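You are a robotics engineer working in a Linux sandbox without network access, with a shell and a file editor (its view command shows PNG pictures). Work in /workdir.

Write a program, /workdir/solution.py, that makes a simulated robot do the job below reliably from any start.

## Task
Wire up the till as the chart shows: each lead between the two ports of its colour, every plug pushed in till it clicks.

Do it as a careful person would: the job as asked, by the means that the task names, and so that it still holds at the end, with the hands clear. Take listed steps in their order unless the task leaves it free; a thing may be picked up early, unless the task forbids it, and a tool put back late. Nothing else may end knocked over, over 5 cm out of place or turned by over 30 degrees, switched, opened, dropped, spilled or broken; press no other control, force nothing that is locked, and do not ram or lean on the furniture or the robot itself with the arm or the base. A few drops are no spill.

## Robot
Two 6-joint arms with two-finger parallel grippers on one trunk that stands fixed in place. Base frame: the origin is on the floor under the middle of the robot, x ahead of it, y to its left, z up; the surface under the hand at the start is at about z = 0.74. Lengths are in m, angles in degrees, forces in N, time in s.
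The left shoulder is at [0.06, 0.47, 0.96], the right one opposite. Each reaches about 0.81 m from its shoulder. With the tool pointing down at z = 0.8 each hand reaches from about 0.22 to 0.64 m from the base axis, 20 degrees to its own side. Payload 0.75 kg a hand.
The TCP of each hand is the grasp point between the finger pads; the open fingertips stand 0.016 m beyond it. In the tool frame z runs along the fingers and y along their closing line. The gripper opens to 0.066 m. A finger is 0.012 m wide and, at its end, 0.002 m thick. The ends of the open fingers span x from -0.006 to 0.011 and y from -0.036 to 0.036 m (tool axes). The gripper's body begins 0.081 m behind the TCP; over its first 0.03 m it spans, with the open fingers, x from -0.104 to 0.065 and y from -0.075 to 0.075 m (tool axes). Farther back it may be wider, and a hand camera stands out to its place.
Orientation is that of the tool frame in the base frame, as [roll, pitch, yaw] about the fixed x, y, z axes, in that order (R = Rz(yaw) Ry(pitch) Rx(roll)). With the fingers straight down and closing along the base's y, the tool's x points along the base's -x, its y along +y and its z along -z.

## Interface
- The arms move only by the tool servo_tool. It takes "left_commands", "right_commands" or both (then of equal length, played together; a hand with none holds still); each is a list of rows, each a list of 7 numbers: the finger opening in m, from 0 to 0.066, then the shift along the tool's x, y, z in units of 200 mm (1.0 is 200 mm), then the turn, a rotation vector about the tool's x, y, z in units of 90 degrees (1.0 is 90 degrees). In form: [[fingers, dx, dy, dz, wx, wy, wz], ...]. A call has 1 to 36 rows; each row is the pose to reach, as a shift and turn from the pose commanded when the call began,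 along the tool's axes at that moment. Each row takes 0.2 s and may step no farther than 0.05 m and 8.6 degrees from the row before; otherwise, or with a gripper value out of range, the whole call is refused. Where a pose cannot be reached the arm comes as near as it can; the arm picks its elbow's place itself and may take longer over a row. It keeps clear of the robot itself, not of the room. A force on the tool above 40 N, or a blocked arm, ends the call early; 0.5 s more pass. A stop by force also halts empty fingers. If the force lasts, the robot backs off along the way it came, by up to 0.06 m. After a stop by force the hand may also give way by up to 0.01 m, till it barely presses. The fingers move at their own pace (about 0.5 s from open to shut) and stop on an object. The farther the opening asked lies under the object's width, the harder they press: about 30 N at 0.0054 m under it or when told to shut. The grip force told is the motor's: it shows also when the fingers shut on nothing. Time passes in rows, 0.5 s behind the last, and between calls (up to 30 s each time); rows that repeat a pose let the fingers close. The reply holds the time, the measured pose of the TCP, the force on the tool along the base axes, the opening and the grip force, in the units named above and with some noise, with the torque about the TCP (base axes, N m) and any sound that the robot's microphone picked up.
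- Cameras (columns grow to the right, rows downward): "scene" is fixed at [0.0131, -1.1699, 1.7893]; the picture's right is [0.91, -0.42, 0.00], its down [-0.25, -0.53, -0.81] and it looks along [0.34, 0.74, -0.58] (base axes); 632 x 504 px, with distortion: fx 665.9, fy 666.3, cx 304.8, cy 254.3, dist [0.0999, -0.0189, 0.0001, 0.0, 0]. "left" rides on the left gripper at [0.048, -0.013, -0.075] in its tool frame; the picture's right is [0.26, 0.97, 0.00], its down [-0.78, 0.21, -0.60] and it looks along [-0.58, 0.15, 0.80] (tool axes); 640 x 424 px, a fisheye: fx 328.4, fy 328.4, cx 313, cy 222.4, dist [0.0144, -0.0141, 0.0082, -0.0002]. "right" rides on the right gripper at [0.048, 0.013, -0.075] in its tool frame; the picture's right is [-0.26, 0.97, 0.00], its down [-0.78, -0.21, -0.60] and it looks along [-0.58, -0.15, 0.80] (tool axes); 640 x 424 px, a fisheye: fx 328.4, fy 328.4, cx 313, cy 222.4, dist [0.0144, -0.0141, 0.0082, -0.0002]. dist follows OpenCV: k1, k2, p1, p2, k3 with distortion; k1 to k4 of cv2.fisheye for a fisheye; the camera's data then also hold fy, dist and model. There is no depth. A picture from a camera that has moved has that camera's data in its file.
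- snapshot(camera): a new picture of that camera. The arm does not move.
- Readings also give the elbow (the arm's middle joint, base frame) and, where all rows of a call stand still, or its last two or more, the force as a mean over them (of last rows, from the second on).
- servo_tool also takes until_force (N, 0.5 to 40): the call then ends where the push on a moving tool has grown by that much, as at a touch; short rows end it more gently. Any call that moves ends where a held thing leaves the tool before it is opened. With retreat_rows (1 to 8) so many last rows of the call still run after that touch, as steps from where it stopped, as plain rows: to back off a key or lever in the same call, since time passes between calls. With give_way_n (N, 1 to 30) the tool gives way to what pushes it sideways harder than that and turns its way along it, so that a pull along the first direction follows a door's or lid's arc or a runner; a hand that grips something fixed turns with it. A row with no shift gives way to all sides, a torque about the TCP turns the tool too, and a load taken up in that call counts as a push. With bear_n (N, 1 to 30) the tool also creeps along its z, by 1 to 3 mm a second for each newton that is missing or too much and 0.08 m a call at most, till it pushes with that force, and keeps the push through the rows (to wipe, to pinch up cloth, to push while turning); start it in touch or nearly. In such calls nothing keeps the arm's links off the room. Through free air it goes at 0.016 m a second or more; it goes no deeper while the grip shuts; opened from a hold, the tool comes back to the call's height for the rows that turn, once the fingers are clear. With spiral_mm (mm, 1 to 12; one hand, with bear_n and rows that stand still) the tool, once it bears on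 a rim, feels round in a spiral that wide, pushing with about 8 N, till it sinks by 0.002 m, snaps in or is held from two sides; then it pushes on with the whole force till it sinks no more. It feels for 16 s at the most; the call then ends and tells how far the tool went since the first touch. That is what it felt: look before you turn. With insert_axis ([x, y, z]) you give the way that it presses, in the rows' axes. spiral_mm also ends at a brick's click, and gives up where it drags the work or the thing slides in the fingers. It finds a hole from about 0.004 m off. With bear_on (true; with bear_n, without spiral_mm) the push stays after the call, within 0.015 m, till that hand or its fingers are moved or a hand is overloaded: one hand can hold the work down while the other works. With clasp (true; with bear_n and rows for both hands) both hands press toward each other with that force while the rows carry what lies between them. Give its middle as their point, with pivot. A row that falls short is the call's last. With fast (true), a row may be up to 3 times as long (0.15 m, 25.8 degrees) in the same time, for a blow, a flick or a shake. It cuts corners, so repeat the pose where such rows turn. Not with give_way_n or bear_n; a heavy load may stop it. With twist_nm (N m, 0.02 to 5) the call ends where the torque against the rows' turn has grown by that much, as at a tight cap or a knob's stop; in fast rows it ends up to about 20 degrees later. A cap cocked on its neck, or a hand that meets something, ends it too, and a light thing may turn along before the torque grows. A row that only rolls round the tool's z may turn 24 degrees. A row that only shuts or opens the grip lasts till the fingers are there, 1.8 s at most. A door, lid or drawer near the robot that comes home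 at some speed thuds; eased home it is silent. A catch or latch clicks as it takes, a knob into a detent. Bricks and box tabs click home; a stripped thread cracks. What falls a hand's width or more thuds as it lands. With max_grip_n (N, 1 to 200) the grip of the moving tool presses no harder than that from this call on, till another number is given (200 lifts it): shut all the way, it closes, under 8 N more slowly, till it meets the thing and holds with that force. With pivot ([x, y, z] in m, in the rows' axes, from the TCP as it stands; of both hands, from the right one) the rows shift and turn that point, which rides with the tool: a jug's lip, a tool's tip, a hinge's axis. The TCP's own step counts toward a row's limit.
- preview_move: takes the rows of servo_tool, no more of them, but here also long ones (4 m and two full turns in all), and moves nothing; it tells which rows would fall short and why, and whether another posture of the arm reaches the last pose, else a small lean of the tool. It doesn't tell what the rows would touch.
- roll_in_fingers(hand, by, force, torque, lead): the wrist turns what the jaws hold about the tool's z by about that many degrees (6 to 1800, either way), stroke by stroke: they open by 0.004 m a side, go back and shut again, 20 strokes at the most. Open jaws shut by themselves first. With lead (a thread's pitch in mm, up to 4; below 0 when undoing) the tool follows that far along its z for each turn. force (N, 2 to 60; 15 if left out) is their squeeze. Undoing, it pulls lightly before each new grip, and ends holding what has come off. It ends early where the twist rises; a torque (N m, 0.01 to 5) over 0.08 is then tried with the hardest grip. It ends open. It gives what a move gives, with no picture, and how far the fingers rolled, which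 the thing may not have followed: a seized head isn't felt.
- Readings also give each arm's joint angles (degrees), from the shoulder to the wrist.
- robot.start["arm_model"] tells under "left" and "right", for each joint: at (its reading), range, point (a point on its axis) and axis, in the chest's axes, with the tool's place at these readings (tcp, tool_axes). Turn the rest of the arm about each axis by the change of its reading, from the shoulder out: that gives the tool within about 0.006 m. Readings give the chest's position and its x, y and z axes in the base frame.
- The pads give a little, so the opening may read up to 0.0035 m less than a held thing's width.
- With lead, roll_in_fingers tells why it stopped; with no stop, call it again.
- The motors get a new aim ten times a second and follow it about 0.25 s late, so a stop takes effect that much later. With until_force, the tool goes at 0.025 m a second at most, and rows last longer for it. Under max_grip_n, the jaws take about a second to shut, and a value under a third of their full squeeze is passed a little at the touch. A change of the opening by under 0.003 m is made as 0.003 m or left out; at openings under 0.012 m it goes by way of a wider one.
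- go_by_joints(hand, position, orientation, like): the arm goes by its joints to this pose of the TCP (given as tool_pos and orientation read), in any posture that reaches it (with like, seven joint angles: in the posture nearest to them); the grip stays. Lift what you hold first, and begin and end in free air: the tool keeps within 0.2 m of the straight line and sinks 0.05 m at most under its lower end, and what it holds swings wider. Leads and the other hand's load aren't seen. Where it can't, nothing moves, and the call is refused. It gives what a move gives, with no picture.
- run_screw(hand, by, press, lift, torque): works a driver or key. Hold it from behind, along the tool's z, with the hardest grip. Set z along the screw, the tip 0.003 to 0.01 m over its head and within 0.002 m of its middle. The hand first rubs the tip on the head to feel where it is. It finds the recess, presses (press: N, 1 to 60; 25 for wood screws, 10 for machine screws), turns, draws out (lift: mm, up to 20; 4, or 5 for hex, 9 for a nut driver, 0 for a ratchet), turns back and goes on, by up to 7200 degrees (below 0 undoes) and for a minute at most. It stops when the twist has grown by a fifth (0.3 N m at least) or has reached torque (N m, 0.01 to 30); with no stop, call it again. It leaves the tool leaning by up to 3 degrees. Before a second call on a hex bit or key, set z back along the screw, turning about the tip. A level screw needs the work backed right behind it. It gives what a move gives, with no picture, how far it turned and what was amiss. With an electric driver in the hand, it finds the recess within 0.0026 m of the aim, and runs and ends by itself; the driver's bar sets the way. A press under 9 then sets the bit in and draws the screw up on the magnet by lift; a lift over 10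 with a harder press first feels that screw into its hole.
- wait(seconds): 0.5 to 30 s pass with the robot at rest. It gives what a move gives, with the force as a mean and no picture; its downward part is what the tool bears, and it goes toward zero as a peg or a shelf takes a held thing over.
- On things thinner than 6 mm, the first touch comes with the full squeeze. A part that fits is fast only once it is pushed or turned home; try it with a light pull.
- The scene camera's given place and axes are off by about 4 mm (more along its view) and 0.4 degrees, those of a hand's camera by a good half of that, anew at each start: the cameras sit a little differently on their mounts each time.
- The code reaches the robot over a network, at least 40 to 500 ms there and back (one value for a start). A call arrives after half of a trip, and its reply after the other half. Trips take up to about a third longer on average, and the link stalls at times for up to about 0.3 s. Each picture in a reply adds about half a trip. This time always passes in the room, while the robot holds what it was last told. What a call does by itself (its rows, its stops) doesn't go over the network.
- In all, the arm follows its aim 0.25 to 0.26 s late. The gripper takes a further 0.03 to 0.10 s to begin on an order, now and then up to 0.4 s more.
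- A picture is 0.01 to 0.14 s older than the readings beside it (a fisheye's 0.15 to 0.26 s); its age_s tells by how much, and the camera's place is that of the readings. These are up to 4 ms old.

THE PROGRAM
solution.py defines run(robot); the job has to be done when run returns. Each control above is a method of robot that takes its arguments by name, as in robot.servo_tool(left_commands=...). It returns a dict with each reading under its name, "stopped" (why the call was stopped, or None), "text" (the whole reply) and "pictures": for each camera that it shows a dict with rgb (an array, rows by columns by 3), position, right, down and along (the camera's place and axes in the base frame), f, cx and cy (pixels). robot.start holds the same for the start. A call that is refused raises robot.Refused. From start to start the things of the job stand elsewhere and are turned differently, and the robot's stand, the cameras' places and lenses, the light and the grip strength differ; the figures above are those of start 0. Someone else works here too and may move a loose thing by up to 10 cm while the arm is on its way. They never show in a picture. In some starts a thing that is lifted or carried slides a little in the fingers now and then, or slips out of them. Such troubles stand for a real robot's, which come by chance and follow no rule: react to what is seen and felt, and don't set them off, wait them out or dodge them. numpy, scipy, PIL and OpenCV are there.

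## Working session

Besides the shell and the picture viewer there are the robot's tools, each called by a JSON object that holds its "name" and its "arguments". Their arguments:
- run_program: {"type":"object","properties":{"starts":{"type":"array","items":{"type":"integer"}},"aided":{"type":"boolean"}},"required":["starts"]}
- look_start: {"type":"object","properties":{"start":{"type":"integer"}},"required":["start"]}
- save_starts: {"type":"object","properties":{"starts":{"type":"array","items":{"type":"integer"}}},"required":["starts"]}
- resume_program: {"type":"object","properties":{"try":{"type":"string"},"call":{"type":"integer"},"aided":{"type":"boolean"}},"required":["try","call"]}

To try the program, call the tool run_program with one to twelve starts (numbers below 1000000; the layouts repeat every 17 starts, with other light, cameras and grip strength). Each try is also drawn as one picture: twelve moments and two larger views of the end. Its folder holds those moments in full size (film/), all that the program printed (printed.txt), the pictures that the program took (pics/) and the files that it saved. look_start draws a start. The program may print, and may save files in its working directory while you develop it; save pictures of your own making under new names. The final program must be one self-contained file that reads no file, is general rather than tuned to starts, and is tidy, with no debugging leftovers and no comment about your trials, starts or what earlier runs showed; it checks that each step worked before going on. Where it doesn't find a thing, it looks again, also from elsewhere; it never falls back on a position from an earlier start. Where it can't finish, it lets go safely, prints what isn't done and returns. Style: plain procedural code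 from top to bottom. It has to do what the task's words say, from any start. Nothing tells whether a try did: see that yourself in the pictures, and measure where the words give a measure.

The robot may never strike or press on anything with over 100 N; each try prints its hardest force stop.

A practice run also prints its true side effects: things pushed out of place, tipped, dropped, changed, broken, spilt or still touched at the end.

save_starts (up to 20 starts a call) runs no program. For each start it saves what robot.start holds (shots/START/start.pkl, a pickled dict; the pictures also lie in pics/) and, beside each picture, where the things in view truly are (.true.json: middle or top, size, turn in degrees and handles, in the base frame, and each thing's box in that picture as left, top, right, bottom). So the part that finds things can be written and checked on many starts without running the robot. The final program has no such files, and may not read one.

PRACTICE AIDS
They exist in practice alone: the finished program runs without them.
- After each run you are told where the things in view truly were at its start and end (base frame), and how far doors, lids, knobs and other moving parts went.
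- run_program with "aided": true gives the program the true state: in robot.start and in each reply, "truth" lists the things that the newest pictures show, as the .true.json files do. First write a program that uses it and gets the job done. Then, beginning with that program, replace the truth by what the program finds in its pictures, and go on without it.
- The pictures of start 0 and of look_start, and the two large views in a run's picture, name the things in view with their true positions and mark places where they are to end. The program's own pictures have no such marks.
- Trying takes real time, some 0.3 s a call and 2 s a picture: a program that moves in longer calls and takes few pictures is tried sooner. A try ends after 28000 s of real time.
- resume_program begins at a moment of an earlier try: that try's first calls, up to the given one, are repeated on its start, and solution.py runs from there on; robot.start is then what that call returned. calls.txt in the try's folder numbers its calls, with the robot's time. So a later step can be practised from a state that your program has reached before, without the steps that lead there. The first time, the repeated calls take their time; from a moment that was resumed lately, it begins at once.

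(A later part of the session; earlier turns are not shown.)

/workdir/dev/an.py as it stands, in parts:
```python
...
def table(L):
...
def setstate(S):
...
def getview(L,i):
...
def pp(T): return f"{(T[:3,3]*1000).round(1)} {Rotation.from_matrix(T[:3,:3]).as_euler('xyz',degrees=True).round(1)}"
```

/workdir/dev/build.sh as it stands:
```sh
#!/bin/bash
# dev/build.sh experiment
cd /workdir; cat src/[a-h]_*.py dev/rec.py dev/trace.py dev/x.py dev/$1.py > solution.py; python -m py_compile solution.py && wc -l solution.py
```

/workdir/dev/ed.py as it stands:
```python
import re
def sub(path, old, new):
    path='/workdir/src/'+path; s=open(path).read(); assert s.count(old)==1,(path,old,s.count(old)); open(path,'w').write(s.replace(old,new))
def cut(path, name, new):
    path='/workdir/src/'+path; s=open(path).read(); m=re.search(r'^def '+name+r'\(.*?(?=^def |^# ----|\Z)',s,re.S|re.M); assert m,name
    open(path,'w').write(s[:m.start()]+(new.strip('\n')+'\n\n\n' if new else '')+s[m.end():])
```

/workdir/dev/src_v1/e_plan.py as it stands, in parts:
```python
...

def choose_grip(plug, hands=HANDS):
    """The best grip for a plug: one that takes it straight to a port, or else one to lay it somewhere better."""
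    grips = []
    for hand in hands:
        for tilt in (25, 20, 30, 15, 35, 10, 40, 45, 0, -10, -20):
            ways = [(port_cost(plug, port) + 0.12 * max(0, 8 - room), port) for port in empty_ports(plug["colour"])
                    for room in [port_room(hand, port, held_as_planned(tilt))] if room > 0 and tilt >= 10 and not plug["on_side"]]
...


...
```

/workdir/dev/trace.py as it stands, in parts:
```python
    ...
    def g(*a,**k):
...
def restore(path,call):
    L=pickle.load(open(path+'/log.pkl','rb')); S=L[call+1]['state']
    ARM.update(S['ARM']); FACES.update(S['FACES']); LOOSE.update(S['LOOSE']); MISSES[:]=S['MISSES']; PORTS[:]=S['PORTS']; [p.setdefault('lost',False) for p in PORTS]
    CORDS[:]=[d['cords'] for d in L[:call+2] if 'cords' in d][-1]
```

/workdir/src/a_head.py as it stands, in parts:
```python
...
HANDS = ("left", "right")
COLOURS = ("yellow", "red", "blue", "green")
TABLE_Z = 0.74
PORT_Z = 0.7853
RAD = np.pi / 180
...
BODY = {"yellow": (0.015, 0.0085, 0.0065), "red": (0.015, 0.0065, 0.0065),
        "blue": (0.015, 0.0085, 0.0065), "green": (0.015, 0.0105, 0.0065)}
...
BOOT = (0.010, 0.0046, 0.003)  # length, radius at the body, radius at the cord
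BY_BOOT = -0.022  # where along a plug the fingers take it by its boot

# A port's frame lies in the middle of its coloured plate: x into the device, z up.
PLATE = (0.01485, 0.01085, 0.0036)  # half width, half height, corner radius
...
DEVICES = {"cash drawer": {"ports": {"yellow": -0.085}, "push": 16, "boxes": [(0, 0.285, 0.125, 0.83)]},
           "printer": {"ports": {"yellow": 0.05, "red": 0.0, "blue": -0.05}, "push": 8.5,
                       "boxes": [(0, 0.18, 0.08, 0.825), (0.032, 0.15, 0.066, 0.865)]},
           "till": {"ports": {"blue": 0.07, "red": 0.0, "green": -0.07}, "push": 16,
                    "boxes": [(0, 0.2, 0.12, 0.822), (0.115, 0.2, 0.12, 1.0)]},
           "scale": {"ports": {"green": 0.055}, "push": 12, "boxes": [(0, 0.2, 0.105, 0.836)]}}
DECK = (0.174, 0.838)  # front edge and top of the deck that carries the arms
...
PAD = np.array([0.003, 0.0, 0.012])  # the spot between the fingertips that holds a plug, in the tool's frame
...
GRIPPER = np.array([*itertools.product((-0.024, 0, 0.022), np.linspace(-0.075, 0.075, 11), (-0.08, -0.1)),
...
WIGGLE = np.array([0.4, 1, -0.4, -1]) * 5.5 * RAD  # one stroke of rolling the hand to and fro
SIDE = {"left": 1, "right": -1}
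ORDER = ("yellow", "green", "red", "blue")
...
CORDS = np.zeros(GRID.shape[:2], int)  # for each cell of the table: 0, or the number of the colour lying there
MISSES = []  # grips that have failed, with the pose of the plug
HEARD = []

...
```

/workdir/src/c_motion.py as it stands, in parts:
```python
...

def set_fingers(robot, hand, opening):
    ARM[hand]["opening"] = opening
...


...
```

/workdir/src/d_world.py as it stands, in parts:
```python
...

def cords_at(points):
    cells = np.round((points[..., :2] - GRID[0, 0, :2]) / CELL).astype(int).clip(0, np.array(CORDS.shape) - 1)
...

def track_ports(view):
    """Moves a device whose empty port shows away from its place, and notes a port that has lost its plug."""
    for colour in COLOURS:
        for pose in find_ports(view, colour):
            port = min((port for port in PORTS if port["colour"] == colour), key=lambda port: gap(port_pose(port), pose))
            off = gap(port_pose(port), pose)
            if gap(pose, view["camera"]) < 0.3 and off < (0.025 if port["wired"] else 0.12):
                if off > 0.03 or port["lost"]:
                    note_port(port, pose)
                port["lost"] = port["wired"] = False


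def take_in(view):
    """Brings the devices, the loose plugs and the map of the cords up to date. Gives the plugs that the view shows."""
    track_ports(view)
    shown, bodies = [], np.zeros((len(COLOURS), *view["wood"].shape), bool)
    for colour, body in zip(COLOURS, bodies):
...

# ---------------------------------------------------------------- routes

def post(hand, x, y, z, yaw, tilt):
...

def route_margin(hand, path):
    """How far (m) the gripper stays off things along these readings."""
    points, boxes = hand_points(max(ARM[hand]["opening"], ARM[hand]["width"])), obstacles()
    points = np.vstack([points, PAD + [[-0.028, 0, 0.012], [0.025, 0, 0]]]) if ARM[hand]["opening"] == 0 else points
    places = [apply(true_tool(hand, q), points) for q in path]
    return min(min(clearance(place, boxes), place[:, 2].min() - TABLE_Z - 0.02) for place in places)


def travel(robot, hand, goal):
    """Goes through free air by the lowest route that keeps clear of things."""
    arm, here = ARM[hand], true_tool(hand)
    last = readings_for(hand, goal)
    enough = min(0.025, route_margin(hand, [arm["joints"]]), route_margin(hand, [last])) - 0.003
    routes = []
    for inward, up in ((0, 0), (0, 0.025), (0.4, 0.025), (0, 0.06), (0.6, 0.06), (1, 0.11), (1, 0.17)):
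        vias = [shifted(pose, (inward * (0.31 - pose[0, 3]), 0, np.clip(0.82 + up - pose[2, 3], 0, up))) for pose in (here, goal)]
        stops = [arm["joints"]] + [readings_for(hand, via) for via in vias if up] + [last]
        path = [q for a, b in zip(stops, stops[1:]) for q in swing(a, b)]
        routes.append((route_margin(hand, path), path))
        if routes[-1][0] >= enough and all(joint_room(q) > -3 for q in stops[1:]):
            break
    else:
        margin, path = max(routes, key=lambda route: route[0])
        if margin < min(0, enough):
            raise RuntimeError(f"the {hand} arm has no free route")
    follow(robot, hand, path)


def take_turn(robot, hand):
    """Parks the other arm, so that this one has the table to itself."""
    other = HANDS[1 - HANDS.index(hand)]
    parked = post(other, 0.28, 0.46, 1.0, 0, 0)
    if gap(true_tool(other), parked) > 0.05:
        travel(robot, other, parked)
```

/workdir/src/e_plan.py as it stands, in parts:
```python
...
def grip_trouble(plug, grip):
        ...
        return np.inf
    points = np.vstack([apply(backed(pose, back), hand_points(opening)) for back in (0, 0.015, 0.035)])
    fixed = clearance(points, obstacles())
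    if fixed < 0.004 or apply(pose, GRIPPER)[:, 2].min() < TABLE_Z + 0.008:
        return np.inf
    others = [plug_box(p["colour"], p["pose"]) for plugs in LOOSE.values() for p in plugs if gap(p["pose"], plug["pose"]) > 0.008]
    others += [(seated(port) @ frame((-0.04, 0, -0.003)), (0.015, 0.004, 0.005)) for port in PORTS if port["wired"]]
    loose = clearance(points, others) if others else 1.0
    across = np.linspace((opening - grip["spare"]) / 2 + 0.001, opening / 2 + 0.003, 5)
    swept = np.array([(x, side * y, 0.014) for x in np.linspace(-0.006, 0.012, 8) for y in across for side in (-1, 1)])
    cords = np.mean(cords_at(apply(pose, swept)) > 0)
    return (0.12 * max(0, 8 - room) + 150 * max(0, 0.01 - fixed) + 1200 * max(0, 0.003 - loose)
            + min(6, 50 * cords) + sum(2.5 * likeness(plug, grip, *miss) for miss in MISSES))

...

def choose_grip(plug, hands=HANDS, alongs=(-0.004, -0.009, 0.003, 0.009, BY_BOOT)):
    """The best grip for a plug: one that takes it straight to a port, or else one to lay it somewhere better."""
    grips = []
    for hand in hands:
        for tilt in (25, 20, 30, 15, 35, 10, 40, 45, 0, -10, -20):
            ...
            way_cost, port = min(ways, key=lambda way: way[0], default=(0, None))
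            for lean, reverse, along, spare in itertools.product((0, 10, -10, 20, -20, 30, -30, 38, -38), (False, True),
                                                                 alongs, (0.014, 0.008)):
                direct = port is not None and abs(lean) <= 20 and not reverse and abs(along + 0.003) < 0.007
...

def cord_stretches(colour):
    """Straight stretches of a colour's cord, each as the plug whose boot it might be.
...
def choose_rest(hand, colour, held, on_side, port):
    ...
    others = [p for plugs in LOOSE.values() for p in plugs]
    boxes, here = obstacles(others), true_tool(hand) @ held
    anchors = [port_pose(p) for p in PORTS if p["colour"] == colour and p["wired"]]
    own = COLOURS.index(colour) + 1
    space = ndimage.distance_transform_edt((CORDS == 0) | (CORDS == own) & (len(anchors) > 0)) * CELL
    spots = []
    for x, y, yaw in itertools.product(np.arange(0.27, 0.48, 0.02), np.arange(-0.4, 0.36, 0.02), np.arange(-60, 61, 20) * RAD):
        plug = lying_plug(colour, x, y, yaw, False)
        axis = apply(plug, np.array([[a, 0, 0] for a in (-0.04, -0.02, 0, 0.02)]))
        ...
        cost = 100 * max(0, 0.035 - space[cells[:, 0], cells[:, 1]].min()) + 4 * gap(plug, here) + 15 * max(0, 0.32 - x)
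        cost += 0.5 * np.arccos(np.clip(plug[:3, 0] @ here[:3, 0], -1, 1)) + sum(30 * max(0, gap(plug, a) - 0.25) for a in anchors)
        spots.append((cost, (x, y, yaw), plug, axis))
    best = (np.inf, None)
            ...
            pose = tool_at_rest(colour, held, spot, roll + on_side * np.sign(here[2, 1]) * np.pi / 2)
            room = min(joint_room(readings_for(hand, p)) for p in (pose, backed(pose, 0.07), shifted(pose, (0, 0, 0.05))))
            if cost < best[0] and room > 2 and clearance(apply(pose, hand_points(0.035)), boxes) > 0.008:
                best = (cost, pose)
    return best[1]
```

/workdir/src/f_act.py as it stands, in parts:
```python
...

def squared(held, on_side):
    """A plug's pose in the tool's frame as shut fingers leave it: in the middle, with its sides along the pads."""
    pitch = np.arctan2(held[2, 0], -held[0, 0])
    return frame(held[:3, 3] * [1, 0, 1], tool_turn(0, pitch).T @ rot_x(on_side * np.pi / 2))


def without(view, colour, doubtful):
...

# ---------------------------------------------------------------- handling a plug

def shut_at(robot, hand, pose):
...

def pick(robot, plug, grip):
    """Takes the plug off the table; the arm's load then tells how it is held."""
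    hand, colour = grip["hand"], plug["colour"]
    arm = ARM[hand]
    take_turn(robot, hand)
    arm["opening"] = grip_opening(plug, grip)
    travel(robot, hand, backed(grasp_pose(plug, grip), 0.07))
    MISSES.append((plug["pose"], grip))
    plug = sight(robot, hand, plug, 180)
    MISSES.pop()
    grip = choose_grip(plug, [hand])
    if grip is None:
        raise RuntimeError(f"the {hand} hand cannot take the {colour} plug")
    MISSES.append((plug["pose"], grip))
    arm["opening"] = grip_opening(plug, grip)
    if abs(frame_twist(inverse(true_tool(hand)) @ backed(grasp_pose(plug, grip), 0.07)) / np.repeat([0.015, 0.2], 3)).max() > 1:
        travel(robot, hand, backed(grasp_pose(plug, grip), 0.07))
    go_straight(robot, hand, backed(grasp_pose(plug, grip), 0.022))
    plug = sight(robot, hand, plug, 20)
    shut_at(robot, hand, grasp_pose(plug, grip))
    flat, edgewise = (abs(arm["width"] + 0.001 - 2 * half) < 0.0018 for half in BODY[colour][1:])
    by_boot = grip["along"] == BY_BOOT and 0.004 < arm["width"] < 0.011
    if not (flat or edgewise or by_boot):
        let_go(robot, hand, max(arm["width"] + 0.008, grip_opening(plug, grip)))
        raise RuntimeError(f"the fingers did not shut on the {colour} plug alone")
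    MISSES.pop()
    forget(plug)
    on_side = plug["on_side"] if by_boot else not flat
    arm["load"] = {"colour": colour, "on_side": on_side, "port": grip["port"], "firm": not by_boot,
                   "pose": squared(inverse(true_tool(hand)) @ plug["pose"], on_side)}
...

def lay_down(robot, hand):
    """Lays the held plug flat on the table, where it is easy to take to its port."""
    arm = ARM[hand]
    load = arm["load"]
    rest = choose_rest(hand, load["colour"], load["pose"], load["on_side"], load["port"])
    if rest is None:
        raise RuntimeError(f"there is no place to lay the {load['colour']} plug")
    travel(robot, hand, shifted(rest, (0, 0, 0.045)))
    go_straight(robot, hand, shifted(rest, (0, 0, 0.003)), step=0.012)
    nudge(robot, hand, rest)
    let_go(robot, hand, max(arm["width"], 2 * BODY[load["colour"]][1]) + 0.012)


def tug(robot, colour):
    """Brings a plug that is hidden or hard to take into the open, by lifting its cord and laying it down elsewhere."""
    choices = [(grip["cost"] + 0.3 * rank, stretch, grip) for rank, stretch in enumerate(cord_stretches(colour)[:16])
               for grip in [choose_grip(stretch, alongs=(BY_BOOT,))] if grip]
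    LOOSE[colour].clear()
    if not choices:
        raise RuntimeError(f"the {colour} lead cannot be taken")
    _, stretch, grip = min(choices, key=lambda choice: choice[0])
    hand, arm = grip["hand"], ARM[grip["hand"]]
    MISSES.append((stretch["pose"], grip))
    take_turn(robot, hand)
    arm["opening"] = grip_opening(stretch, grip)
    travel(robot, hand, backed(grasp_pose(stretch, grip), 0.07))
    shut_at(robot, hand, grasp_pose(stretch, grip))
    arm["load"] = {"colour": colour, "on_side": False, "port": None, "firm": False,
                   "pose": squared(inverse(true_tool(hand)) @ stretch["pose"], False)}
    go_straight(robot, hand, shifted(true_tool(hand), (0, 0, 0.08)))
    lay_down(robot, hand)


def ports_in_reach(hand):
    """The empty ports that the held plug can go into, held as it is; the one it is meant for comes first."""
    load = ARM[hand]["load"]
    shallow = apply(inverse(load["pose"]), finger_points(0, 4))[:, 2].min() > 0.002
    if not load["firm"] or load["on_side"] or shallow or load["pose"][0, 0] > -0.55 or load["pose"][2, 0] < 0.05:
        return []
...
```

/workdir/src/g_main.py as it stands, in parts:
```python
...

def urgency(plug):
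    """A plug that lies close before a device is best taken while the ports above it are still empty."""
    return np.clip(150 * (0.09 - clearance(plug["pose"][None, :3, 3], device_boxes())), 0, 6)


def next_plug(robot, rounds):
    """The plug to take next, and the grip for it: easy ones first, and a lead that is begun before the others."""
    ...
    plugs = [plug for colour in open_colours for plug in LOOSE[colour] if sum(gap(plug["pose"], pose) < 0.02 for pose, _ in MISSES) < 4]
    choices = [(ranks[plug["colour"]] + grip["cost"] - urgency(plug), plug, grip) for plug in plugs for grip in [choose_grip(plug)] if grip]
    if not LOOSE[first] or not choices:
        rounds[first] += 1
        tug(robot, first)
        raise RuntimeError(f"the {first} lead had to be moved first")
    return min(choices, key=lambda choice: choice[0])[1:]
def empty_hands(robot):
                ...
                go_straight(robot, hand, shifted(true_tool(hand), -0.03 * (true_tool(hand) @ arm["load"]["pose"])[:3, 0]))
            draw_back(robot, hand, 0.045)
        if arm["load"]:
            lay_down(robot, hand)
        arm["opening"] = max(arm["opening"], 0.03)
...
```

```bash
cd /workdir; cp -r src src_bak_044; cat > /tmp/e.py <<'E'
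exec(open('/workdir/dev/ed.py').read())
sub('a_head.py','''BY_BOOT = -0.022  # where along a plug the fingers take it by its boot
''','''BY_BOOT = -0.022  # where along a plug the fingers take it by its boot
CORD_END = np.array([-0.035, 0, 0])  # where the cord begins to bend behind a plug
''')
sub('a_head.py','''MISSES = []  # grips that have failed, with the pose of the plug
''','''SNAGS = {colour: [] for colour in COLOURS}  # where a cord runs in under a device, and how much of it is free
MISSES = []  # grips that have failed, with the pose of the plug
RESTS = []  # where plugs have been laid down
''')
sub('a_head.py','''SIDE = {''','''DETOURS = ((0, 0), (0, 0.025), (0.4, 0.025), (0, 0.06), (0.6, 0.06), (1, 0.11), (1, 0.17))  # share inward, metres up
SIDE = {''')
cut('c_motion.py','draw_back','')
sub('c_motion.py','''def set_fingers(''','''def set_down(robot, hand, pose):
    """From just above this pose, lowers the tool to it or till it meets the table."""
    arm = ARM[hand]
    touching = min(arm["force"][2] + 4.5, 13)
    for _ in range(3):
        if gap(true_tool(hand), pose) > 0.012:
            raise RuntimeError(f"the {hand} fingers do not get down to the table")
        if arm["force"][2] > touching or abs(apply(inverse(pose), true_tool(hand)[:3, 3]) / [0.002, 0.0015, 0.001]).max() < 1:
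            return
        nudge(robot, hand, pose)


def set_fingers(''')
sub('d_world.py','''def cords_at(''','''def hand_room(hand, pose, points, boxes):
    """How far (m) these points of the hand stay off the boxes. The robot keeps a distance from its deck, by its readings."""
    read = pose_for(hand, readings_for(hand, pose))
    return min(clearance(apply(pose, points), boxes), clearance(apply(read, points), boxes[:1]) - 0.009)


def overreach(colour, pose, slack=0.0):
    """By how much (m) a plug at this pose draws its cord beyond what is free of it, where it is held fast."""
    tethers = SNAGS[colour] + [(port_pose(port)[:3, 3], 0.33) for port in PORTS if port["colour"] == colour and port["wired"]]
    return max([0] + [np.linalg.norm(apply(pose, CORD_END) - spot) - free + slack for spot, free in tethers])


def cords_at(''')
cut('d_world.py','track_ports','''
def track_ports(view):
    """Moves a device whose empty port shows away from its place, and notes a port that has lost its plug."""
    for colour in COLOURS:
        for pose in find_ports(view, colour):
            port = min((port for port in PORTS if port["colour"] == colour), key=lambda port: gap(port_pose(port), pose))
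            off, far = gap(port_pose(port), pose), gap(pose, view["camera"])
            if far < 0.3 and off < (0.025 if port["wired"] else 0.12):
                port["wired"] = False
                if off > 0.03 or port["lost"]:
                    note_port(port, pose)
                    port["lost"] = far > 0.26
''')
sub('d_world.py','''# ---------------------------------------------------------------- routes
''','''def find_snags(views):
    """Notes where a cord runs in under a device, as it may be caught there."""
    for (name, face), colour in itertools.product(FACES.items(), COLOURS):
        half = DEVICES[name]["boxes"][0][2]
        foot = apply(face, np.array([(x, y, TABLE_Z + 0.002 - PORT_Z) for x in (-0.004, -0.007) for y in np.arange(-half, half, 0.002)]))
        hits = np.zeros(len(foot), int)
        for view in views:
            local = apply(inverse(view["camera"]), foot)
            hits += (sample(view["mask"][colour], to_pixels(view["lens"], local)) > 0.5) & (np.linalg.norm(local, axis=1) < 0.5)
        if hits.sum() > 5 and LOOSE[colour]:
            spot = foot[hits > 0].mean(axis=0)
            SNAGS[colour].append((spot, min(np.linalg.norm(apply(plug["pose"], CORD_END) - spot) for plug in LOOSE[colour])))


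# ---------------------------------------------------------------- routes
''')
cut('d_world.py','route_margin','''
def route_margin(hand, path):
    """How far (m) the gripper stays off things along these readings."""
    points, boxes = hand_points(max(ARM[hand]["opening"], ARM[hand]["width"])), obstacles()
    points = np.vstack([points, PAD + [[-0.028, 0, 0.012], [0.025, 0, 0]]]) if ARM[hand]["opening"] == 0 else points
    poses = [true_tool(hand, q) for q in path]
    return min(min(hand_room(hand, pose, points, boxes), apply(pose, points)[:, 2].min() - TABLE_Z - 0.02) for pose in poses)


def route_strain(hand, path):
    load = ARM[hand]["load"]
    return max(overreach(load["colour"], true_tool(hand, q) @ load["pose"]) for q in path) if load else 0.0
''')
cut('d_world.py','travel','''
def travel(robot, hand, goal):
    """Goes through free air by the lowest route that keeps clear of things and does not draw a held lead tight."""
    first, last = ARM[hand]["joints"], readings_for(hand, goal)
    enough = min(0.025, route_margin(hand, [first, last])) - 0.003
    allowed = route_strain(hand, [first, last]) + 0.005
    routes = []
    for turns, (inward, up) in itertools.product(([first, last], [(first + last) / 2]), DETOURS):
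        vias = [true_tool(hand, q) for q in turns if up]
        vias = [shifted(via, (inward * (0.31 - via[0, 3]), 0, np.clip(0.82 + up - via[2, 3], 0, up))) for via in vias]
        stops = [first] + [readings_for(hand, via) for via in vias] + [last]
        path = [q for a, b in zip(stops, stops[1:]) for q in swing(a, b)]
        margin, cramp = route_margin(hand, path), max(0, *(-3 - joint_room(q) for q in stops[1:]))
        routes.append((max(0, enough - margin) + 0.3 * max(0, route_strain(hand, path) - allowed) + 0.002 * cramp, margin, path))
        if routes[-1][0] == 0:
            break
    routes = [route for route in routes if route[1] >= min(0, enough)]
    if not routes:
        raise RuntimeError(f"the {hand} arm has no free route")
    follow(robot, hand, min(routes, key=lambda route: route[0])[2])


def draw_back(robot, hand, distance):
    """Lifts the hand along its fingers, or as near to that as the joints and the things around allow."""
    here, points, boxes, ways = true_tool(hand), hand_points(ARM[hand]["width"]), obstacles(), []
    for ahead, share in itertools.product((0, 0.4, -0.4), (1, 0.7, 0.35, 0)):
        goal = shifted(backed(here, share * distance), (ahead * distance, 0, (1 - share) * distance))
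        room = min(hand_room(hand, pose, points, boxes) for pose in between(here, goal, 0.015, 1))
        ways.append((min(room, 0.002) + 0.002 * min(joint_room(readings_for(hand, goal)) + 2, 0), goal))
    go_straight(robot, hand, max(ways, key=lambda way: way[0])[1])
''')
sub('e_plan.py','''    points = np.vstack([apply(backed(pose, back), hand_points(opening)) for back in (0, 0.015, 0.035)])
    fixed = clearance(points, obstacles())
    if fixed < 0.004 or apply(pose, GRIPPER)[:, 2].min() < TABLE_Z + 0.008:
        return np.inf
''','''    points = np.vstack([hand_points(opening) - [0, 0, back] for back in (0, 0.015, 0.035, 0.07)])
    fixed = hand_room(grip["hand"], pose, points, obstacles())
    if fixed < 0.003 or apply(pose, GRIPPER)[:, 2].min() < TABLE_Z + 0.008:
        return np.inf
''')
sub('e_plan.py','''loose = clearance(points, others) if''','''loose = clearance(apply(pose, points), others) if''')
sub('e_plan.py','''    cords = np.mean(cords_at(apply(pose, swept)) > 0)
    return (0.12 * max(0, 8 - room) + 150 * max(0, 0.01 - fixed) + 1200 * max(0, 0.003 - loose)
            + min(6, 50 * cords) + sum(''','''    cords = cords_at(apply(pose, swept))
    own = cords == COLOURS.index(plug["colour"]) + 1
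    return (0.12 * max(0, 8 - room) + 150 * max(0, 0.01 - fixed) + 1200 * max(0, 0.003 - loose) + min(5, 40 * own.mean())
            + min(9, 70 * np.mean((cords > 0) & ~own)) + sum(''')
sub('e_plan.py','''def choose_grip(plug, hands=HANDS, alongs=(-0.004, -0.009, 0.003, 0.009, BY_BOOT)):
    """The best grip for a plug: one that takes it straight to a port, or else one to lay it somewhere better."""
    grips = []
''','''def choose_grip(plug, hands=HANDS):
    """The best grip for a plug: one that takes it straight to a port, or else one to lay it somewhere better."""
    leans, alongs, grips = (0, 10, -10, 20, -20, 30, -30, 38, -38, 44, -44), (-0.004, -0.009, 0.003, 0.009, BY_BOOT), []
    if "only cord" in plug:
        leans, alongs = leans[:3], alongs[-1:]
''')
sub('e_plan.py','''itertools.product((0, 10, -10, 20, -20, 30, -30, 38, -38), (False, True),
                                                                 alongs, (0.014, 0.008)):''','''itertools.product(leans, (False, True), alongs, (0.014, 0.008)):''')
cut('e_plan.py','cord_stretches','''
def cord_stretches(colour, end):
    """Straight stretches of a colour's cord, each as the plug whose boot it might be, pointing toward the lead's end."""
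    cells = GRID[(CORDS == COLOURS.index(colour) + 1) & (GRID[..., 0] < min(face[0, 3] for face in FACES.values()) - 0.04)]
    stretches = []
    for cell in cells[::4]:
        around = cells[np.linalg.norm(cells - cell, axis=1) < 0.015, :2]
        spreads, axes = np.linalg.eigh(np.cov(around.T, bias=True))
        way = axes[:, 1] * np.sign(axes[:, 1] @ (end - cell)[:2])
        pose = lying_plug(colour, *around.mean(axis=0), np.arctan2(way[1], way[0]), False) @ frame((-BY_BOOT, 0, -0.001))
        if spreads[0] < 0.0025 ** 2 and spreads[1] > 0.006 ** 2 and all(gap(pose, other["pose"]) > 0.01 for other in stretches):
            stretches.append({"colour": colour, "on_side": False, "pose": pose, "only cord": True})
    return stretches


def cord_end(colour):
    """Where the loose plug of a lead lies; of a hidden one, the spot where most of its colour shows."""
    if LOOSE[colour]:
        return LOOSE[colour][0]["pose"][:3, 3]
    free = GRID[..., 0] < min(face[0, 3] for face in FACES.values()) - 0.04
    return GRID.reshape(-1, 3)[ndimage.uniform_filter(np.float32((CORDS == COLOURS.index(colour) + 1) & free), 9).argmax()]
''')
sub('e_plan.py','''    anchors = [port_pose(p) for p in PORTS if p["colour"] == colour and p["wired"]]
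    own = COLOURS.index(colour) + 1
    space = ndimage.distance_transform_edt((CORDS == 0) | (CORDS == own) & (len(anchors) > 0)) * CELL
    spots = []
    for x, y, yaw in itertools.product(np.arange(0.27, 0.48, 0.02), np.arange(-0.4, 0.36, 0.02), np.arange(-60, 61, 20) * RAD):
''','''    own = (CORDS == COLOURS.index(colour) + 1) & (len(empty_ports(colour)) < 2)
    space = ndimage.distance_transform_edt((CORDS == 0) | own) * CELL
    yaws, spots = np.r_[-135, -90, -60:61:20, 90, 135, 180] * RAD, []
    for x, y, yaw in itertools.product(np.arange(0.27, 0.48, 0.02), np.arange(-0.4, 0.36, 0.02), yaws):
''')
sub('e_plan.py''',''' + sum(30 * max(0, gap(plug, a) - 0.25) for a in anchors)
''',''' + 80 * overreach(colour, plug, 0.04)
        cost += 4 * (abs(yaw) > 65 * RAD) + 1.5 * sum(gap(plug, rest) < 0.035 for laid, rest in RESTS if laid == colour)
''')
sub('e_plan.py','''            room = min(joint_room(readings_for(hand, p)) for p in (pose, backed(pose, 0.07), shifted(pose, (0, 0, 0.05))))
            if cost < best[0] and room > 2 and clearance(apply(pose, hand_points(0.035)), boxes) > 0.008:
                best = (cost, pose)
''','''            visits = [pose, backed(pose, 0.03), backed(pose, 0.07), shifted(pose, (0, 0, 0.025)), shifted(pose, (0, 0, 0.05))]
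            if cost < best[0] and all(joint_room(readings_for(hand, visit)) > 2 and hand_room(hand, visit, points, boxes) > 0.008
                                      for visit in visits):
                best = (cost, pose)
''')
sub('e_plan.py','''    boxes, here = obstacles(others), true_tool(hand) @ held
''','''    boxes, points, here = obstacles(others), hand_points(0.035), true_tool(hand) @ held
''')
sub('f_act.py','''                take_in(view)
            return
''','''                take_in(view)
            find_snags(views)
            return
''')
cut('f_act.py','squared','''
def squared(held, on_side):
    """A plug's pose in the tool's frame as shut fingers leave it: in the middle, with its sides along the pads."""
    pitch = np.arctan2(held[2, 0], -held[0, 0])
    return frame(held[:3, 3] * [1, 0, 1], tool_turn(0, pitch).T @ rot_x(on_side * np.pi / 2 + (held[0, 0] > 0) * np.pi))
''')
sub('f_act.py','''# ---------------------------------------------------------------- handling a plug
''','''def caught_cord(low, high):
    """Whether another lead's cord has come up with the fingers: it shows beside them before and after lifting, as thick as ever."""
    hand = high["hand"]
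    tips = to_pixels(high["lens"], apply(inverse(high["camera"]) @ true_tool(hand, high["joints"]), PAD))
    near = cv2.circle(np.zeros(high["wood"].shape, np.uint8), np.int32(tips).tolist(), 75, 1, -1) > 0
    return any((near & ndimage.binary_dilation(low["mask"][colour], iterations=8) & (ndimage.distance_transform_edt(mask) > 6)).any()
               for colour, mask in high["mask"].items() if colour != ARM[hand]["load"]["colour"])


# ---------------------------------------------------------------- handling a plug
''')
cut('f_act.py','shut_at','''
def lift(robot, plug, grip, widths):
    """Shuts the fingers on a plug or a cord and lifts it. Gives the picture from up there.
    What is not within these widths, or brings another lead with it, is left on the table."""
    hand, pose = grip["hand"], grasp_pose(plug, grip)
    arm = ARM[hand]
    go_straight(robot, hand, backed(pose, 0.012), backed(pose, 0.004), step=0.006)
    set_down(robot, hand, pose)
    set_fingers(robot, hand, 0.0)
    if widths[0] < arm["width"] < widths[1]:
        pose, low = true_tool(hand), look(robot, hand)
        arm["load"] = {"colour": plug["colour"], "on_side": plug["on_side"], "port": grip["port"], "firm": False,
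                       "pose": squared(inverse(pose) @ plug["pose"], plug["on_side"])}
        points, boxes = hand_points(arm["width"]), obstacles()
        rises = [shifted(backed(pose, back), (0, 0, 0.055 - back * -pose[2, 2])) for back in (0, 0.03, 0.06)]
        go_straight(robot, hand, max(rises, key=lambda rise: min(0.005, *(hand_room(hand, stop, points, boxes)
                                                                           for stop in between(pose, rise, 0.015, 1)))))
        high = look(robot, hand)
        if arm["width"] < widths[0]:
            arm["load"] = None
            raise RuntimeError(f"the {plug['colour']} lead slipped out of the fingers")
        if not caught_cord(low, high):
            return high
        go_straight(robot, hand, shifted(pose, (0, 0, 0.004)), step=0.012)
    let_go(robot, hand, max(arm["width"] + 0.008, grip_opening(plug, grip)))
    raise RuntimeError(f"the fingers did not shut on the {plug['colour']} lead alone")
''')
cut('f_act.py','pick','''
def pick(robot, plug, grip):
    """Takes the plug off the table; the arm's load then tells how it is held."""
    hand, colour = grip["hand"], plug["colour"]
    arm = ARM[hand]
    MISSES.append((plug["pose"], grip))
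    take_turn(robot, hand)
    arm["opening"] = grip_opening(plug, grip)
    travel(robot, hand, backed(grasp_pose(plug, grip), 0.07))
    plug = sight(robot, hand, plug, 180)
    planned = MISSES.pop()[1]
    grip = choose_grip(plug, [hand])
    MISSES.append((plug["pose"], grip or planned))
    if grip is None or grip["cost"] > planned["cost"] + 5:
        raise RuntimeError(f"the {hand} hand cannot take the {colour} plug well")
    arm["opening"] = grip_opening(plug, grip)
    if abs(frame_twist(inverse(true_tool(hand)) @ backed(grasp_pose(plug, grip), 0.07)) / np.repeat([0.015, 0.2], 3)).max() > 1:
        travel(robot, hand, backed(grasp_pose(plug, grip), 0.07))
    go_straight(robot, hand, backed(grasp_pose(plug, grip), 0.022))
    plug = sight(robot, hand, plug, 20)
    view = lift(robot, plug, grip, (0.003, 2 * BODY[colour][1] + 0.005))
    MISSES.pop()
    forget(plug)
    load = arm["load"]
    flat, edgewise = (abs(arm["width"] + 0.001 - 2 * half) < 0.0018 for half in BODY[colour][1:])
    if flat or edgewise:
        load["on_side"], load["pose"] = not flat, squared(load["pose"], not flat)
    load["firm"] = check_load(view) and (flat or edgewise)
''')
cut('f_act.py','lay_down','''
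def lay_down(robot, hand):
    """Lays the held plug flat on the table, where it is easy to take to its port."""
    arm = ARM[hand]
    load = arm["load"]
    rest = choose_rest(hand, load["colour"], load["pose"], load["on_side"], load["port"])
    if rest is None:
        raise RuntimeError(f"there is no place to lay the {load['colour']} plug")
    RESTS.append((load["colour"], rest @ load["pose"]))
    travel(robot, hand, shifted(rest, (0, 0, 0.045)))
    try:
        go_straight(robot, hand, shifted(rest, (0, 0, 0.005)), step=0.012)
        set_down(robot, hand, shifted(rest, (0, 0, 0.001)))
    finally:
        let_go(robot, hand, max(arm["width"], 2 * BODY[load["colour"]][1]) + 0.012)
''')
cut('f_act.py','tug','''
def tug(robot, colour):
    """Takes a lead by its cord, so that a plug that is hidden or hard to take can be drawn into the open."""
    end = cord_end(colour)
    choices = [(grip["cost"] + 40 * abs(gap(stretch["pose"], frame(end)) - 0.035), stretch, grip)
               for stretch in cord_stretches(colour, end) for grip in [choose_grip(stretch)] if grip]
    if not choices:
        LOOSE[colour].clear()
        raise RuntimeError(f"the {colour} lead cannot be taken")
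    _, stretch, grip = min(choices, key=lambda choice: choice[0])
    hand = grip["hand"]
    MISSES.append((stretch["pose"], grip))
    take_turn(robot, hand)
    ARM[hand]["opening"] = 0.05
    travel(robot, hand, backed(grasp_pose(stretch, grip), 0.07))
    take_in(look(robot, hand))
    seen = [other for other in cord_stretches(colour, apply(stretch["pose"], np.array([0.1, 0, 0])))
            if gap(other["pose"], stretch["pose"]) < 0.012]
    if not seen:
        raise RuntimeError(f"the {colour} cord is not where it was")
    ARM[hand]["opening"] = grip_opening(stretch, grip)
    lift(robot, min(seen, key=lambda other: gap(other["pose"], stretch["pose"])), grip, (0.0008, 0.011))
    LOOSE[colour].clear()
    lay_down(robot, hand)
''')
cut('g_main.py','urgency','''
def urgency(plug):
    """A plug that lies close to a device or to the deck is best taken before other leads get in the way."""
    place = plug["pose"][:3, 3]
    return np.clip(150 * (0.09 - clearance(place[None], device_boxes())), 0, 6) + np.clip(200 * (DECK[0] + 0.07 - place[0]), 0, 9)
''')
sub('g_main.py','''for plug in plugs for grip in [choose_grip(plug)] if grip]
''','''for plug in plugs
               for grip in [choose_grip(plug)] if grip and grip["cost"] < 9 + rounds[plug["colour"]]]
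''')
sub('g_main.py','''        raise RuntimeError(f"the {first} lead had to be moved first")''','''        raise RuntimeError(f"the {first} lead had to be moved first")''')
E
python /tmp/e.py && dev/build.sh full; grep -n "Rec.keep\|def state" dev/trace.py
```

```text
1650 solution.py
2:def state(): return copy.deepcopy(dict(ARM=ARM,FACES=FACES,PORTS=PORTS,LOOSE=LOOSE,MISSES=MISSES))
3:_keep=Rec.keep
11:Rec.keep=_keep2
```

```bash
cd /workdir; cat > /tmp/e.py <<'E'
exec(open('/workdir/dev/ed.py').read())
sub('f_act.py','0.055 - back * -pose[2, 2]','0.055 + back * pose[2, 2]')
E
python /tmp/e.py
sed -i 's/LOOSE=LOOSE,MISSES=MISSES))/LOOSE=LOOSE,MISSES=MISSES,SNAGS=SNAGS,RESTS=RESTS))/' dev/trace.py
sed -i "s/MISSES\[:\]=S\['MISSES'\]; PORTS\[:\]=S\['PORTS'\]; \[p/SNAGS.update(S.get('SNAGS',{})); RESTS[:]=S.get('RESTS',[]); MISSES[:]=S['MISSES']; PORTS[:]=S['PORTS']; [p/" dev/trace.py
sed -i "s/MISSES\[:\]=S\['MISSES'\]; PORTS\[:\]=S\['PORTS'\]/SNAGS.update(S.get('SNAGS',{})); RESTS[:]=S.get('RESTS',[]); MISSES[:]=S['MISSES']; PORTS[:]=S['PORTS']; [p.setdefault('lost',False) for p in PORTS]/" dev/an.py
cat >> dev/an.py <<'E'
def gs(g): return None if g is None else f"{g['hand']} t{g['tilt']} l{g['lean']} {'REV ' if g['reverse'] else ''}a{g['along']*1000:.0f} s{g['spare']*1000:.0f} -> {g['port'] and g['port']['device']} {g['cost']:.1f}"
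def ps(p): return f"{p['colour']}{' SIDE' if p['on_side'] else ''} {pp(p['pose'])}"
def at(L,i):
    setstate(L[i]['state']); CORDS[:]=[d['cords'] for d in L[:i+3] if 'cords' in d][-1]
E
cat > dev/t51.py <<'E'
# snags and first grips after the survey
exec(open('dev/an.py').read())
for run in sys.argv[1:]:
    L=load(run); n=next(i for i,d in enumerate(L) if d['state']['FACES']); print('==',run,n)
    S=L[n]['state']; views=[]
    for i in range(1,n):
        if L[i]['call']=='snapshot':
            setstate(S); (h,p),=L[i]['pictures'].items(); p=dict(p); p['rgb']=cv2.imdecode(p['png'],1); views.append(make_view(h,p))
    setstate(S); CORDS[:]=[d['cords'] for d in L[n:] if 'cords' in d][0]
    for c in COLOURS: SNAGS[c].clear()
    find_snags(views); print({c:s for c,s in SNAGS.items() if s})
    for c in COLOURS:
        for p in LOOSE[c]:
            t=time.time(); g=choose_grip(p); print('  ',ps(p),gs(g),'urg %.1f'%urgency(p),'%.1fs'%(time.time()-t))
    del L
E
python dev/t51.py 044_start14 044_start2 044_start10 044_start4 044_start5 044_start3
```

```text
== 044_start14 27
{}
   yellow [395.4  98.  748.4] [  1.1   1.  -83.9] left t25 l10 a-4 s14 -> cash drawer 0.7 urg 5.9 0.1s
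   yellow [347.8  91.7 748.3] [ -0.1  -2.5 -86. ] left t25 l0 a-4 s14 -> printer 0.0 urg 0.0 0.1s
   red [197.5  85.8 745.3] [ -1.7   0.3 -95. ] left t15 l-38 a-4 s8 -> None 6.2 urg 9.0 0.9s
   red [245.9  82.2 745.2] [  2.2  -0.  -94.3] left t10 l-10 a-4 s14 -> printer 1.0 urg 0.0 0.1s
   blue [281.9 -49.  745.2] [  1.1  -1.7 106.1] right t25 l0 a-4 s14 -> till 0.0 urg 0.0 0.0s
   blue [235.  -62.7 745.2] [  9.8   2.6 107.1] right t30 l10 a-4 s14 -> printer 0.8 urg 1.8 0.0s
   green [333.3 -45.2 745.3] [-0.3 -1.9 94.9] right t25 l0 a-4 s14 -> till 0.0 urg 0.0 0.0s
   green [382.  -40.7 744.3] [-5.8 -0.8 94.7] right t25 l-10 a-4 s14 -> scale 0.7 urg 2.1 0.0s
== 044_start2 27
{}
   yellow [330.9 -46.4 748.9] [ -5.7   0.3 -67. ] left t25 l0 a-4 s14 -> printer 0.0 urg 0.0 0.0s
   yellow [375.3 -28.2 748.6] [ -2.1  -0.1 -66.7] left t25 l10 a-4 s14 -> cash drawer 0.7 urg 5.8 0.0s
   red [257.   79.2 747.9] [   5.9   -1.4 -125.8] left t45 l0 a-4 s14 -> printer 0.4 urg 0.0 0.0s
   red [216.8 108.  746.1] [  -1.2   -0.3 -125.4] left t25 l-10 a-4 s14 -> printer 1.7 urg 5.4 0.1s
   blue SIDE [ 241.4 -160.3  747.2] [ 84.4  -2.1 139.4] right t10 l0 a-4 s14 -> None 3.7 urg 0.5 0.0s
   blue [ 203.3 -170.9  746.5] [ -0.7  -0.3 131. ] right t35 l10 a-9 s8 -> printer 1.9 urg 8.1 0.2s
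   green [ 341.7 -130.9  743.4] [-2.5  2.5 50.8] right t15 l0 a-4 s14 -> till 0.2 urg 0.0 0.0s
   green [ 388.7 -162.2  744.8] [-4.1 -2.  50.3] right t15 l-10 a-4 s14 -> scale 0.9 urg 6.0 0.0s
== 044_start10 45
{'yellow': [(array([0.495 , 0.0973, 0.742 ]), np.float64(0.16684699142810877)), (array([0.5144, 0.0179, 0.742 ]), np.float64(0.10653324477161971))]}
   yellow [ 445.2 -105.5  746.7] [  -0.6   -1.7 -118.4] right t10 l0 REV a-4 s14 -> None 4.1 urg 2.6 0.1s
   yellow [403.6 -82.6 744.9] [  -0.9   -2.5 -118.1] left t40 l10 a-4 s14 -> printer 1.9 urg 0.0 0.1s
   red [286.7 -12.8 746.4] [   2.     1.2 -119.6] right t10 l20 a-4 s8 -> till 2.1 urg 0.0 0.1s
   red [328.  -37.9 745.3] [  -0.9   -1.9 -120.6] right t10 l20 a-4 s8 -> printer 3.1 urg 0.0 0.1s
   blue [ 328.4 -301.   743. ] [-6.9 -4.2 69.5] right t25 l0 a-4 s14 -> till 0.0 urg 0.0 0.0s
   blue SIDE [ 284.7 -278.2  746.4] [75.3 -2.4 62.3] right t0 l0 a-4 s8 -> None 4.0 urg 0.0 0.0s
   green SIDE [ 346.2 -223.6  747.9] [89.5 -0.1 48.8] right t0 l0 a-4 s14 -> None 3.5 urg 0.0 0.0s
   green SIDE [ 280.2 -185.5  748.2] [83.6  4.2 71.5] right t0 l0 a-4 s14 -> None 3.5 urg 0.0 0.0s
== 044_start4 27
{'yellow': [(array([0.5082, 0.1842, 0.742 ]), np.float64(0.17576254975184916)), (array([0.5368, 0.1176, 0.742 ]), np.float64(0.1420110687168146))]}
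   yellow [409.1  -1.8 745.9] [  -0.    -2.5 -118.8] left t25 l0 a-4 s14 -> printer 0.0 urg 0.0 0.0s
   yellow [450.3 -27.  746.1] [ 0.5  1.4 60.3] left t10 l-20 a-4 s8 -> printer 2.4 urg 2.0 0.1s
   red [239.6  19.7 744.8] [  -1.     0.2 -111.7] left t45 l-10 a-4 s14 -> printer 2.4 urg 0.9 0.1s
   red [284.3   2.9 744.4] [  -4.2    0.  -111.8] left t25 l0 a-4 s14 -> printer 0.1 urg 0.0 0.0s
   blue [353.1 -81.1 746.8] [  0.5  -0.2 114.9] right t25 l0 a-4 s14 -> till 0.0 urg 0.0 0.0s
   blue [ 311.4 -105.5  743.9] [ -1.3 -11.3 106.4] right t45 l0 a-4 s14 -> printer 0.7 urg 0.0 0.0s
   green [ 413.7 -210.5  750.3] [-0.6  2.1 91.5] right t25 l-20 a-9 s14 -> till 5.2 urg 0.0 0.5s
   green [ 437.7 -204.6  745.5] [ 0.1 -0.1 93. ] right t25 l-10 a-4 s14 -> scale 11.4 urg 2.1 2.3s
== 044_start5 27
{'yellow': [(array([0.5818, 0.1954, 0.742 ]), np.float64(0.1804608481772399)), (array([0.5383, 0.066 , 0.742 ]), np.float64(0.044309969115104444))]}
   yellow [460.6  12.8 746.2] [   1.9   -1.8 -115.3] left t25 l10 a-4 s14 -> printer 0.7 urg 1.0 0.0s
   yellow [505.1  -5.9 746.2] [  -0.3   -0.7 -114. ] left t10 l20 a-4 s8 -> cash drawer 2.5 urg 6.0 0.1s
   red [351.8 104.1 747.1] [   0.3    0.7 -115. ] left t30 l0 a-4 s14 -> printer 0.1 urg 0.0 0.0s
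   red [309.3 123.8 746.6] [   0.6   -0.4 -115.7] left t30 l0 a-4 s14 -> printer 1.1 urg 0.0 0.0s
   blue SIDE [273.9 -49.2 748.6] [75.9 -5.5 90.6] left t0 l0 a-4 s14 -> None 3.5 urg 0.0 0.0s
   blue [321.6 -48.  745.5] [ 1.1 -1.1 91.4] right t25 l0 a-4 s14 -> till 0.0 urg 0.0 0.0s
   green [ 405.6 -169.5  745.7] [ -1.1   0.5 101.8] right t25 l0 a-4 s14 -> till 0.0 urg 0.0 0.0s
   green [ 453.1 -159.6  745.6] [ -0.9   0.7 101.4] right t15 l0 a-4 s14 -> scale 0.8 urg 3.1 0.0s
== 044_start3 27
{'yellow': [(array([0.4555, 0.2583, 0.742 ]), np.float64(0.17202417010131577))]}
   yellow [372.5  68.9 746.8] [   2.6    1.8 -110.5] left t25 l0 a-4 s14 -> printer 0.0 urg 0.0 0.0s
   yellow [418.5  53.9 746. ] [  -2.3   -4.6 -112.7] left t10 l10 a-4 s14 -> cash drawer 1.1 urg 5.2 0.1s
   red [279.7 -25.1 745.1] [ -1.3  -0.1 -88.7] right t15 l0 a-4 s14 -> till 0.2 urg 0.0 0.0s
   red [328.3 -23.4 745.1] [ -1.4   0.2 -87.7] left t25 l0 a-4 s14 -> printer 0.0 urg 0.0 0.0s
   blue SIDE [ 279.2 -194.7  749. ] [109.5  -5.1  73.9] right t0 l0 a-4 s14 -> None 3.5 urg 0.0 0.0s
   blue [ 326.6 -207.1  746.1] [ 0.8  0.8 72.9] right t30 l0 a-9 s14 -> till 0.5 urg 0.0 0.0s
   green [ 353.3 -100.   741.4] [ -6.   -3.3 109.4] right t20 l0 a-4 s14 -> scale 0.1 urg 0.0 0.0s
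   green [ 306.  -115.   742.5] [ -2.  -14.3 109.3] right t25 l0 a-4 s14 -> till 0.0 urg 0.0 0.0s
```

```bash
cd /workdir; cat > /tmp/a.py <<'E'
exec(open('dev/an.py').read())
L=load('044_start14'); a,_=getview(L,533); b,rgb=getview(L,540); hand='left'
tips = to_pixels(b["lens"], apply(inverse(b["camera"]) @ true_tool(hand, b["joints"]), PAD)); print(tips)
d=ndimage.distance_transform_edt(b['mask']['blue']); Y,X=np.mgrid[:424,:640]; R=np.hypot(X-tips[0],Y-tips[1])
for r in (40,60,75,90,120,150): print(r,d[R<r].max(), d[(R<r)&ndimage.binary_dilation(a['mask']['blue'],iterations=8)].max(initial=0))
d=ndimage.distance_transform_edt(b['mask']['red']); print([d[y].max() for y in range(0,130,15)])
im=rgb[:,:,::-1].copy(); im[b['mask']['blue']]=(255,255,0); im[a['mask']['blue']]//=2; cv2.imwrite('out/a.png',cv2.resize(im[:260,200:],None,fx=2,fy=2))
E
python /tmp/a.py
```

```text
[315.512  174.2965]
40 0.0 0.0
60 5.830951894845301 2.0
75 7.211102550927978 5.385164807134504
90 7.615773105863909 7.615773105863909
120 8.06225774829855 8.06225774829855
150 8.06225774829855 8.06225774829855
[np.float64(15.0), np.float64(15.0), np.float64(14.0), np.float64(13.152946437965905), np.float64(12.649110640673518), np.float64(12.36931687685298), np.float64(12.041594578792296), np.float64(11.40175425099138), np.float64(10.770329614269007)]
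```

View /workdir/out/a.png

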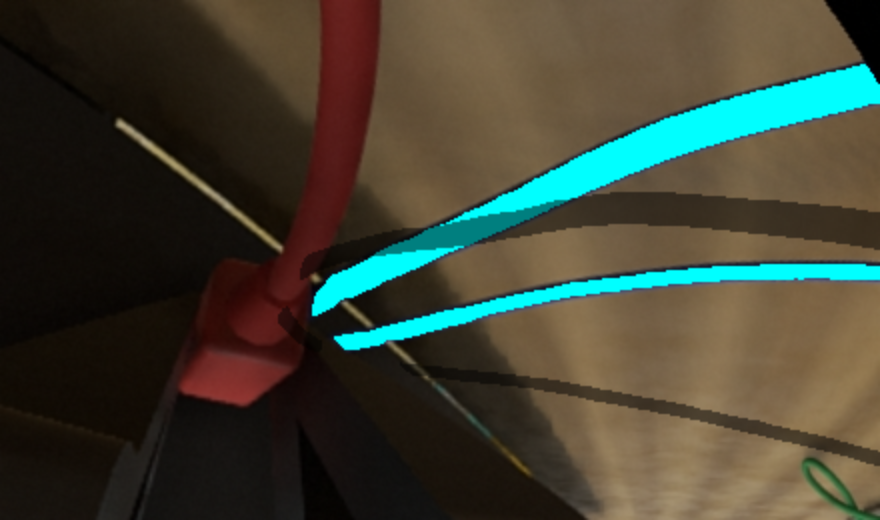

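```bash
cd /workdir; sed -i 's/np.int32(tips).tolist(), 75, 1/np.int32(tips).tolist(), 90, 1/' src/f_act.py; dev/build.sh full
```

```text
1653 solution.py
```

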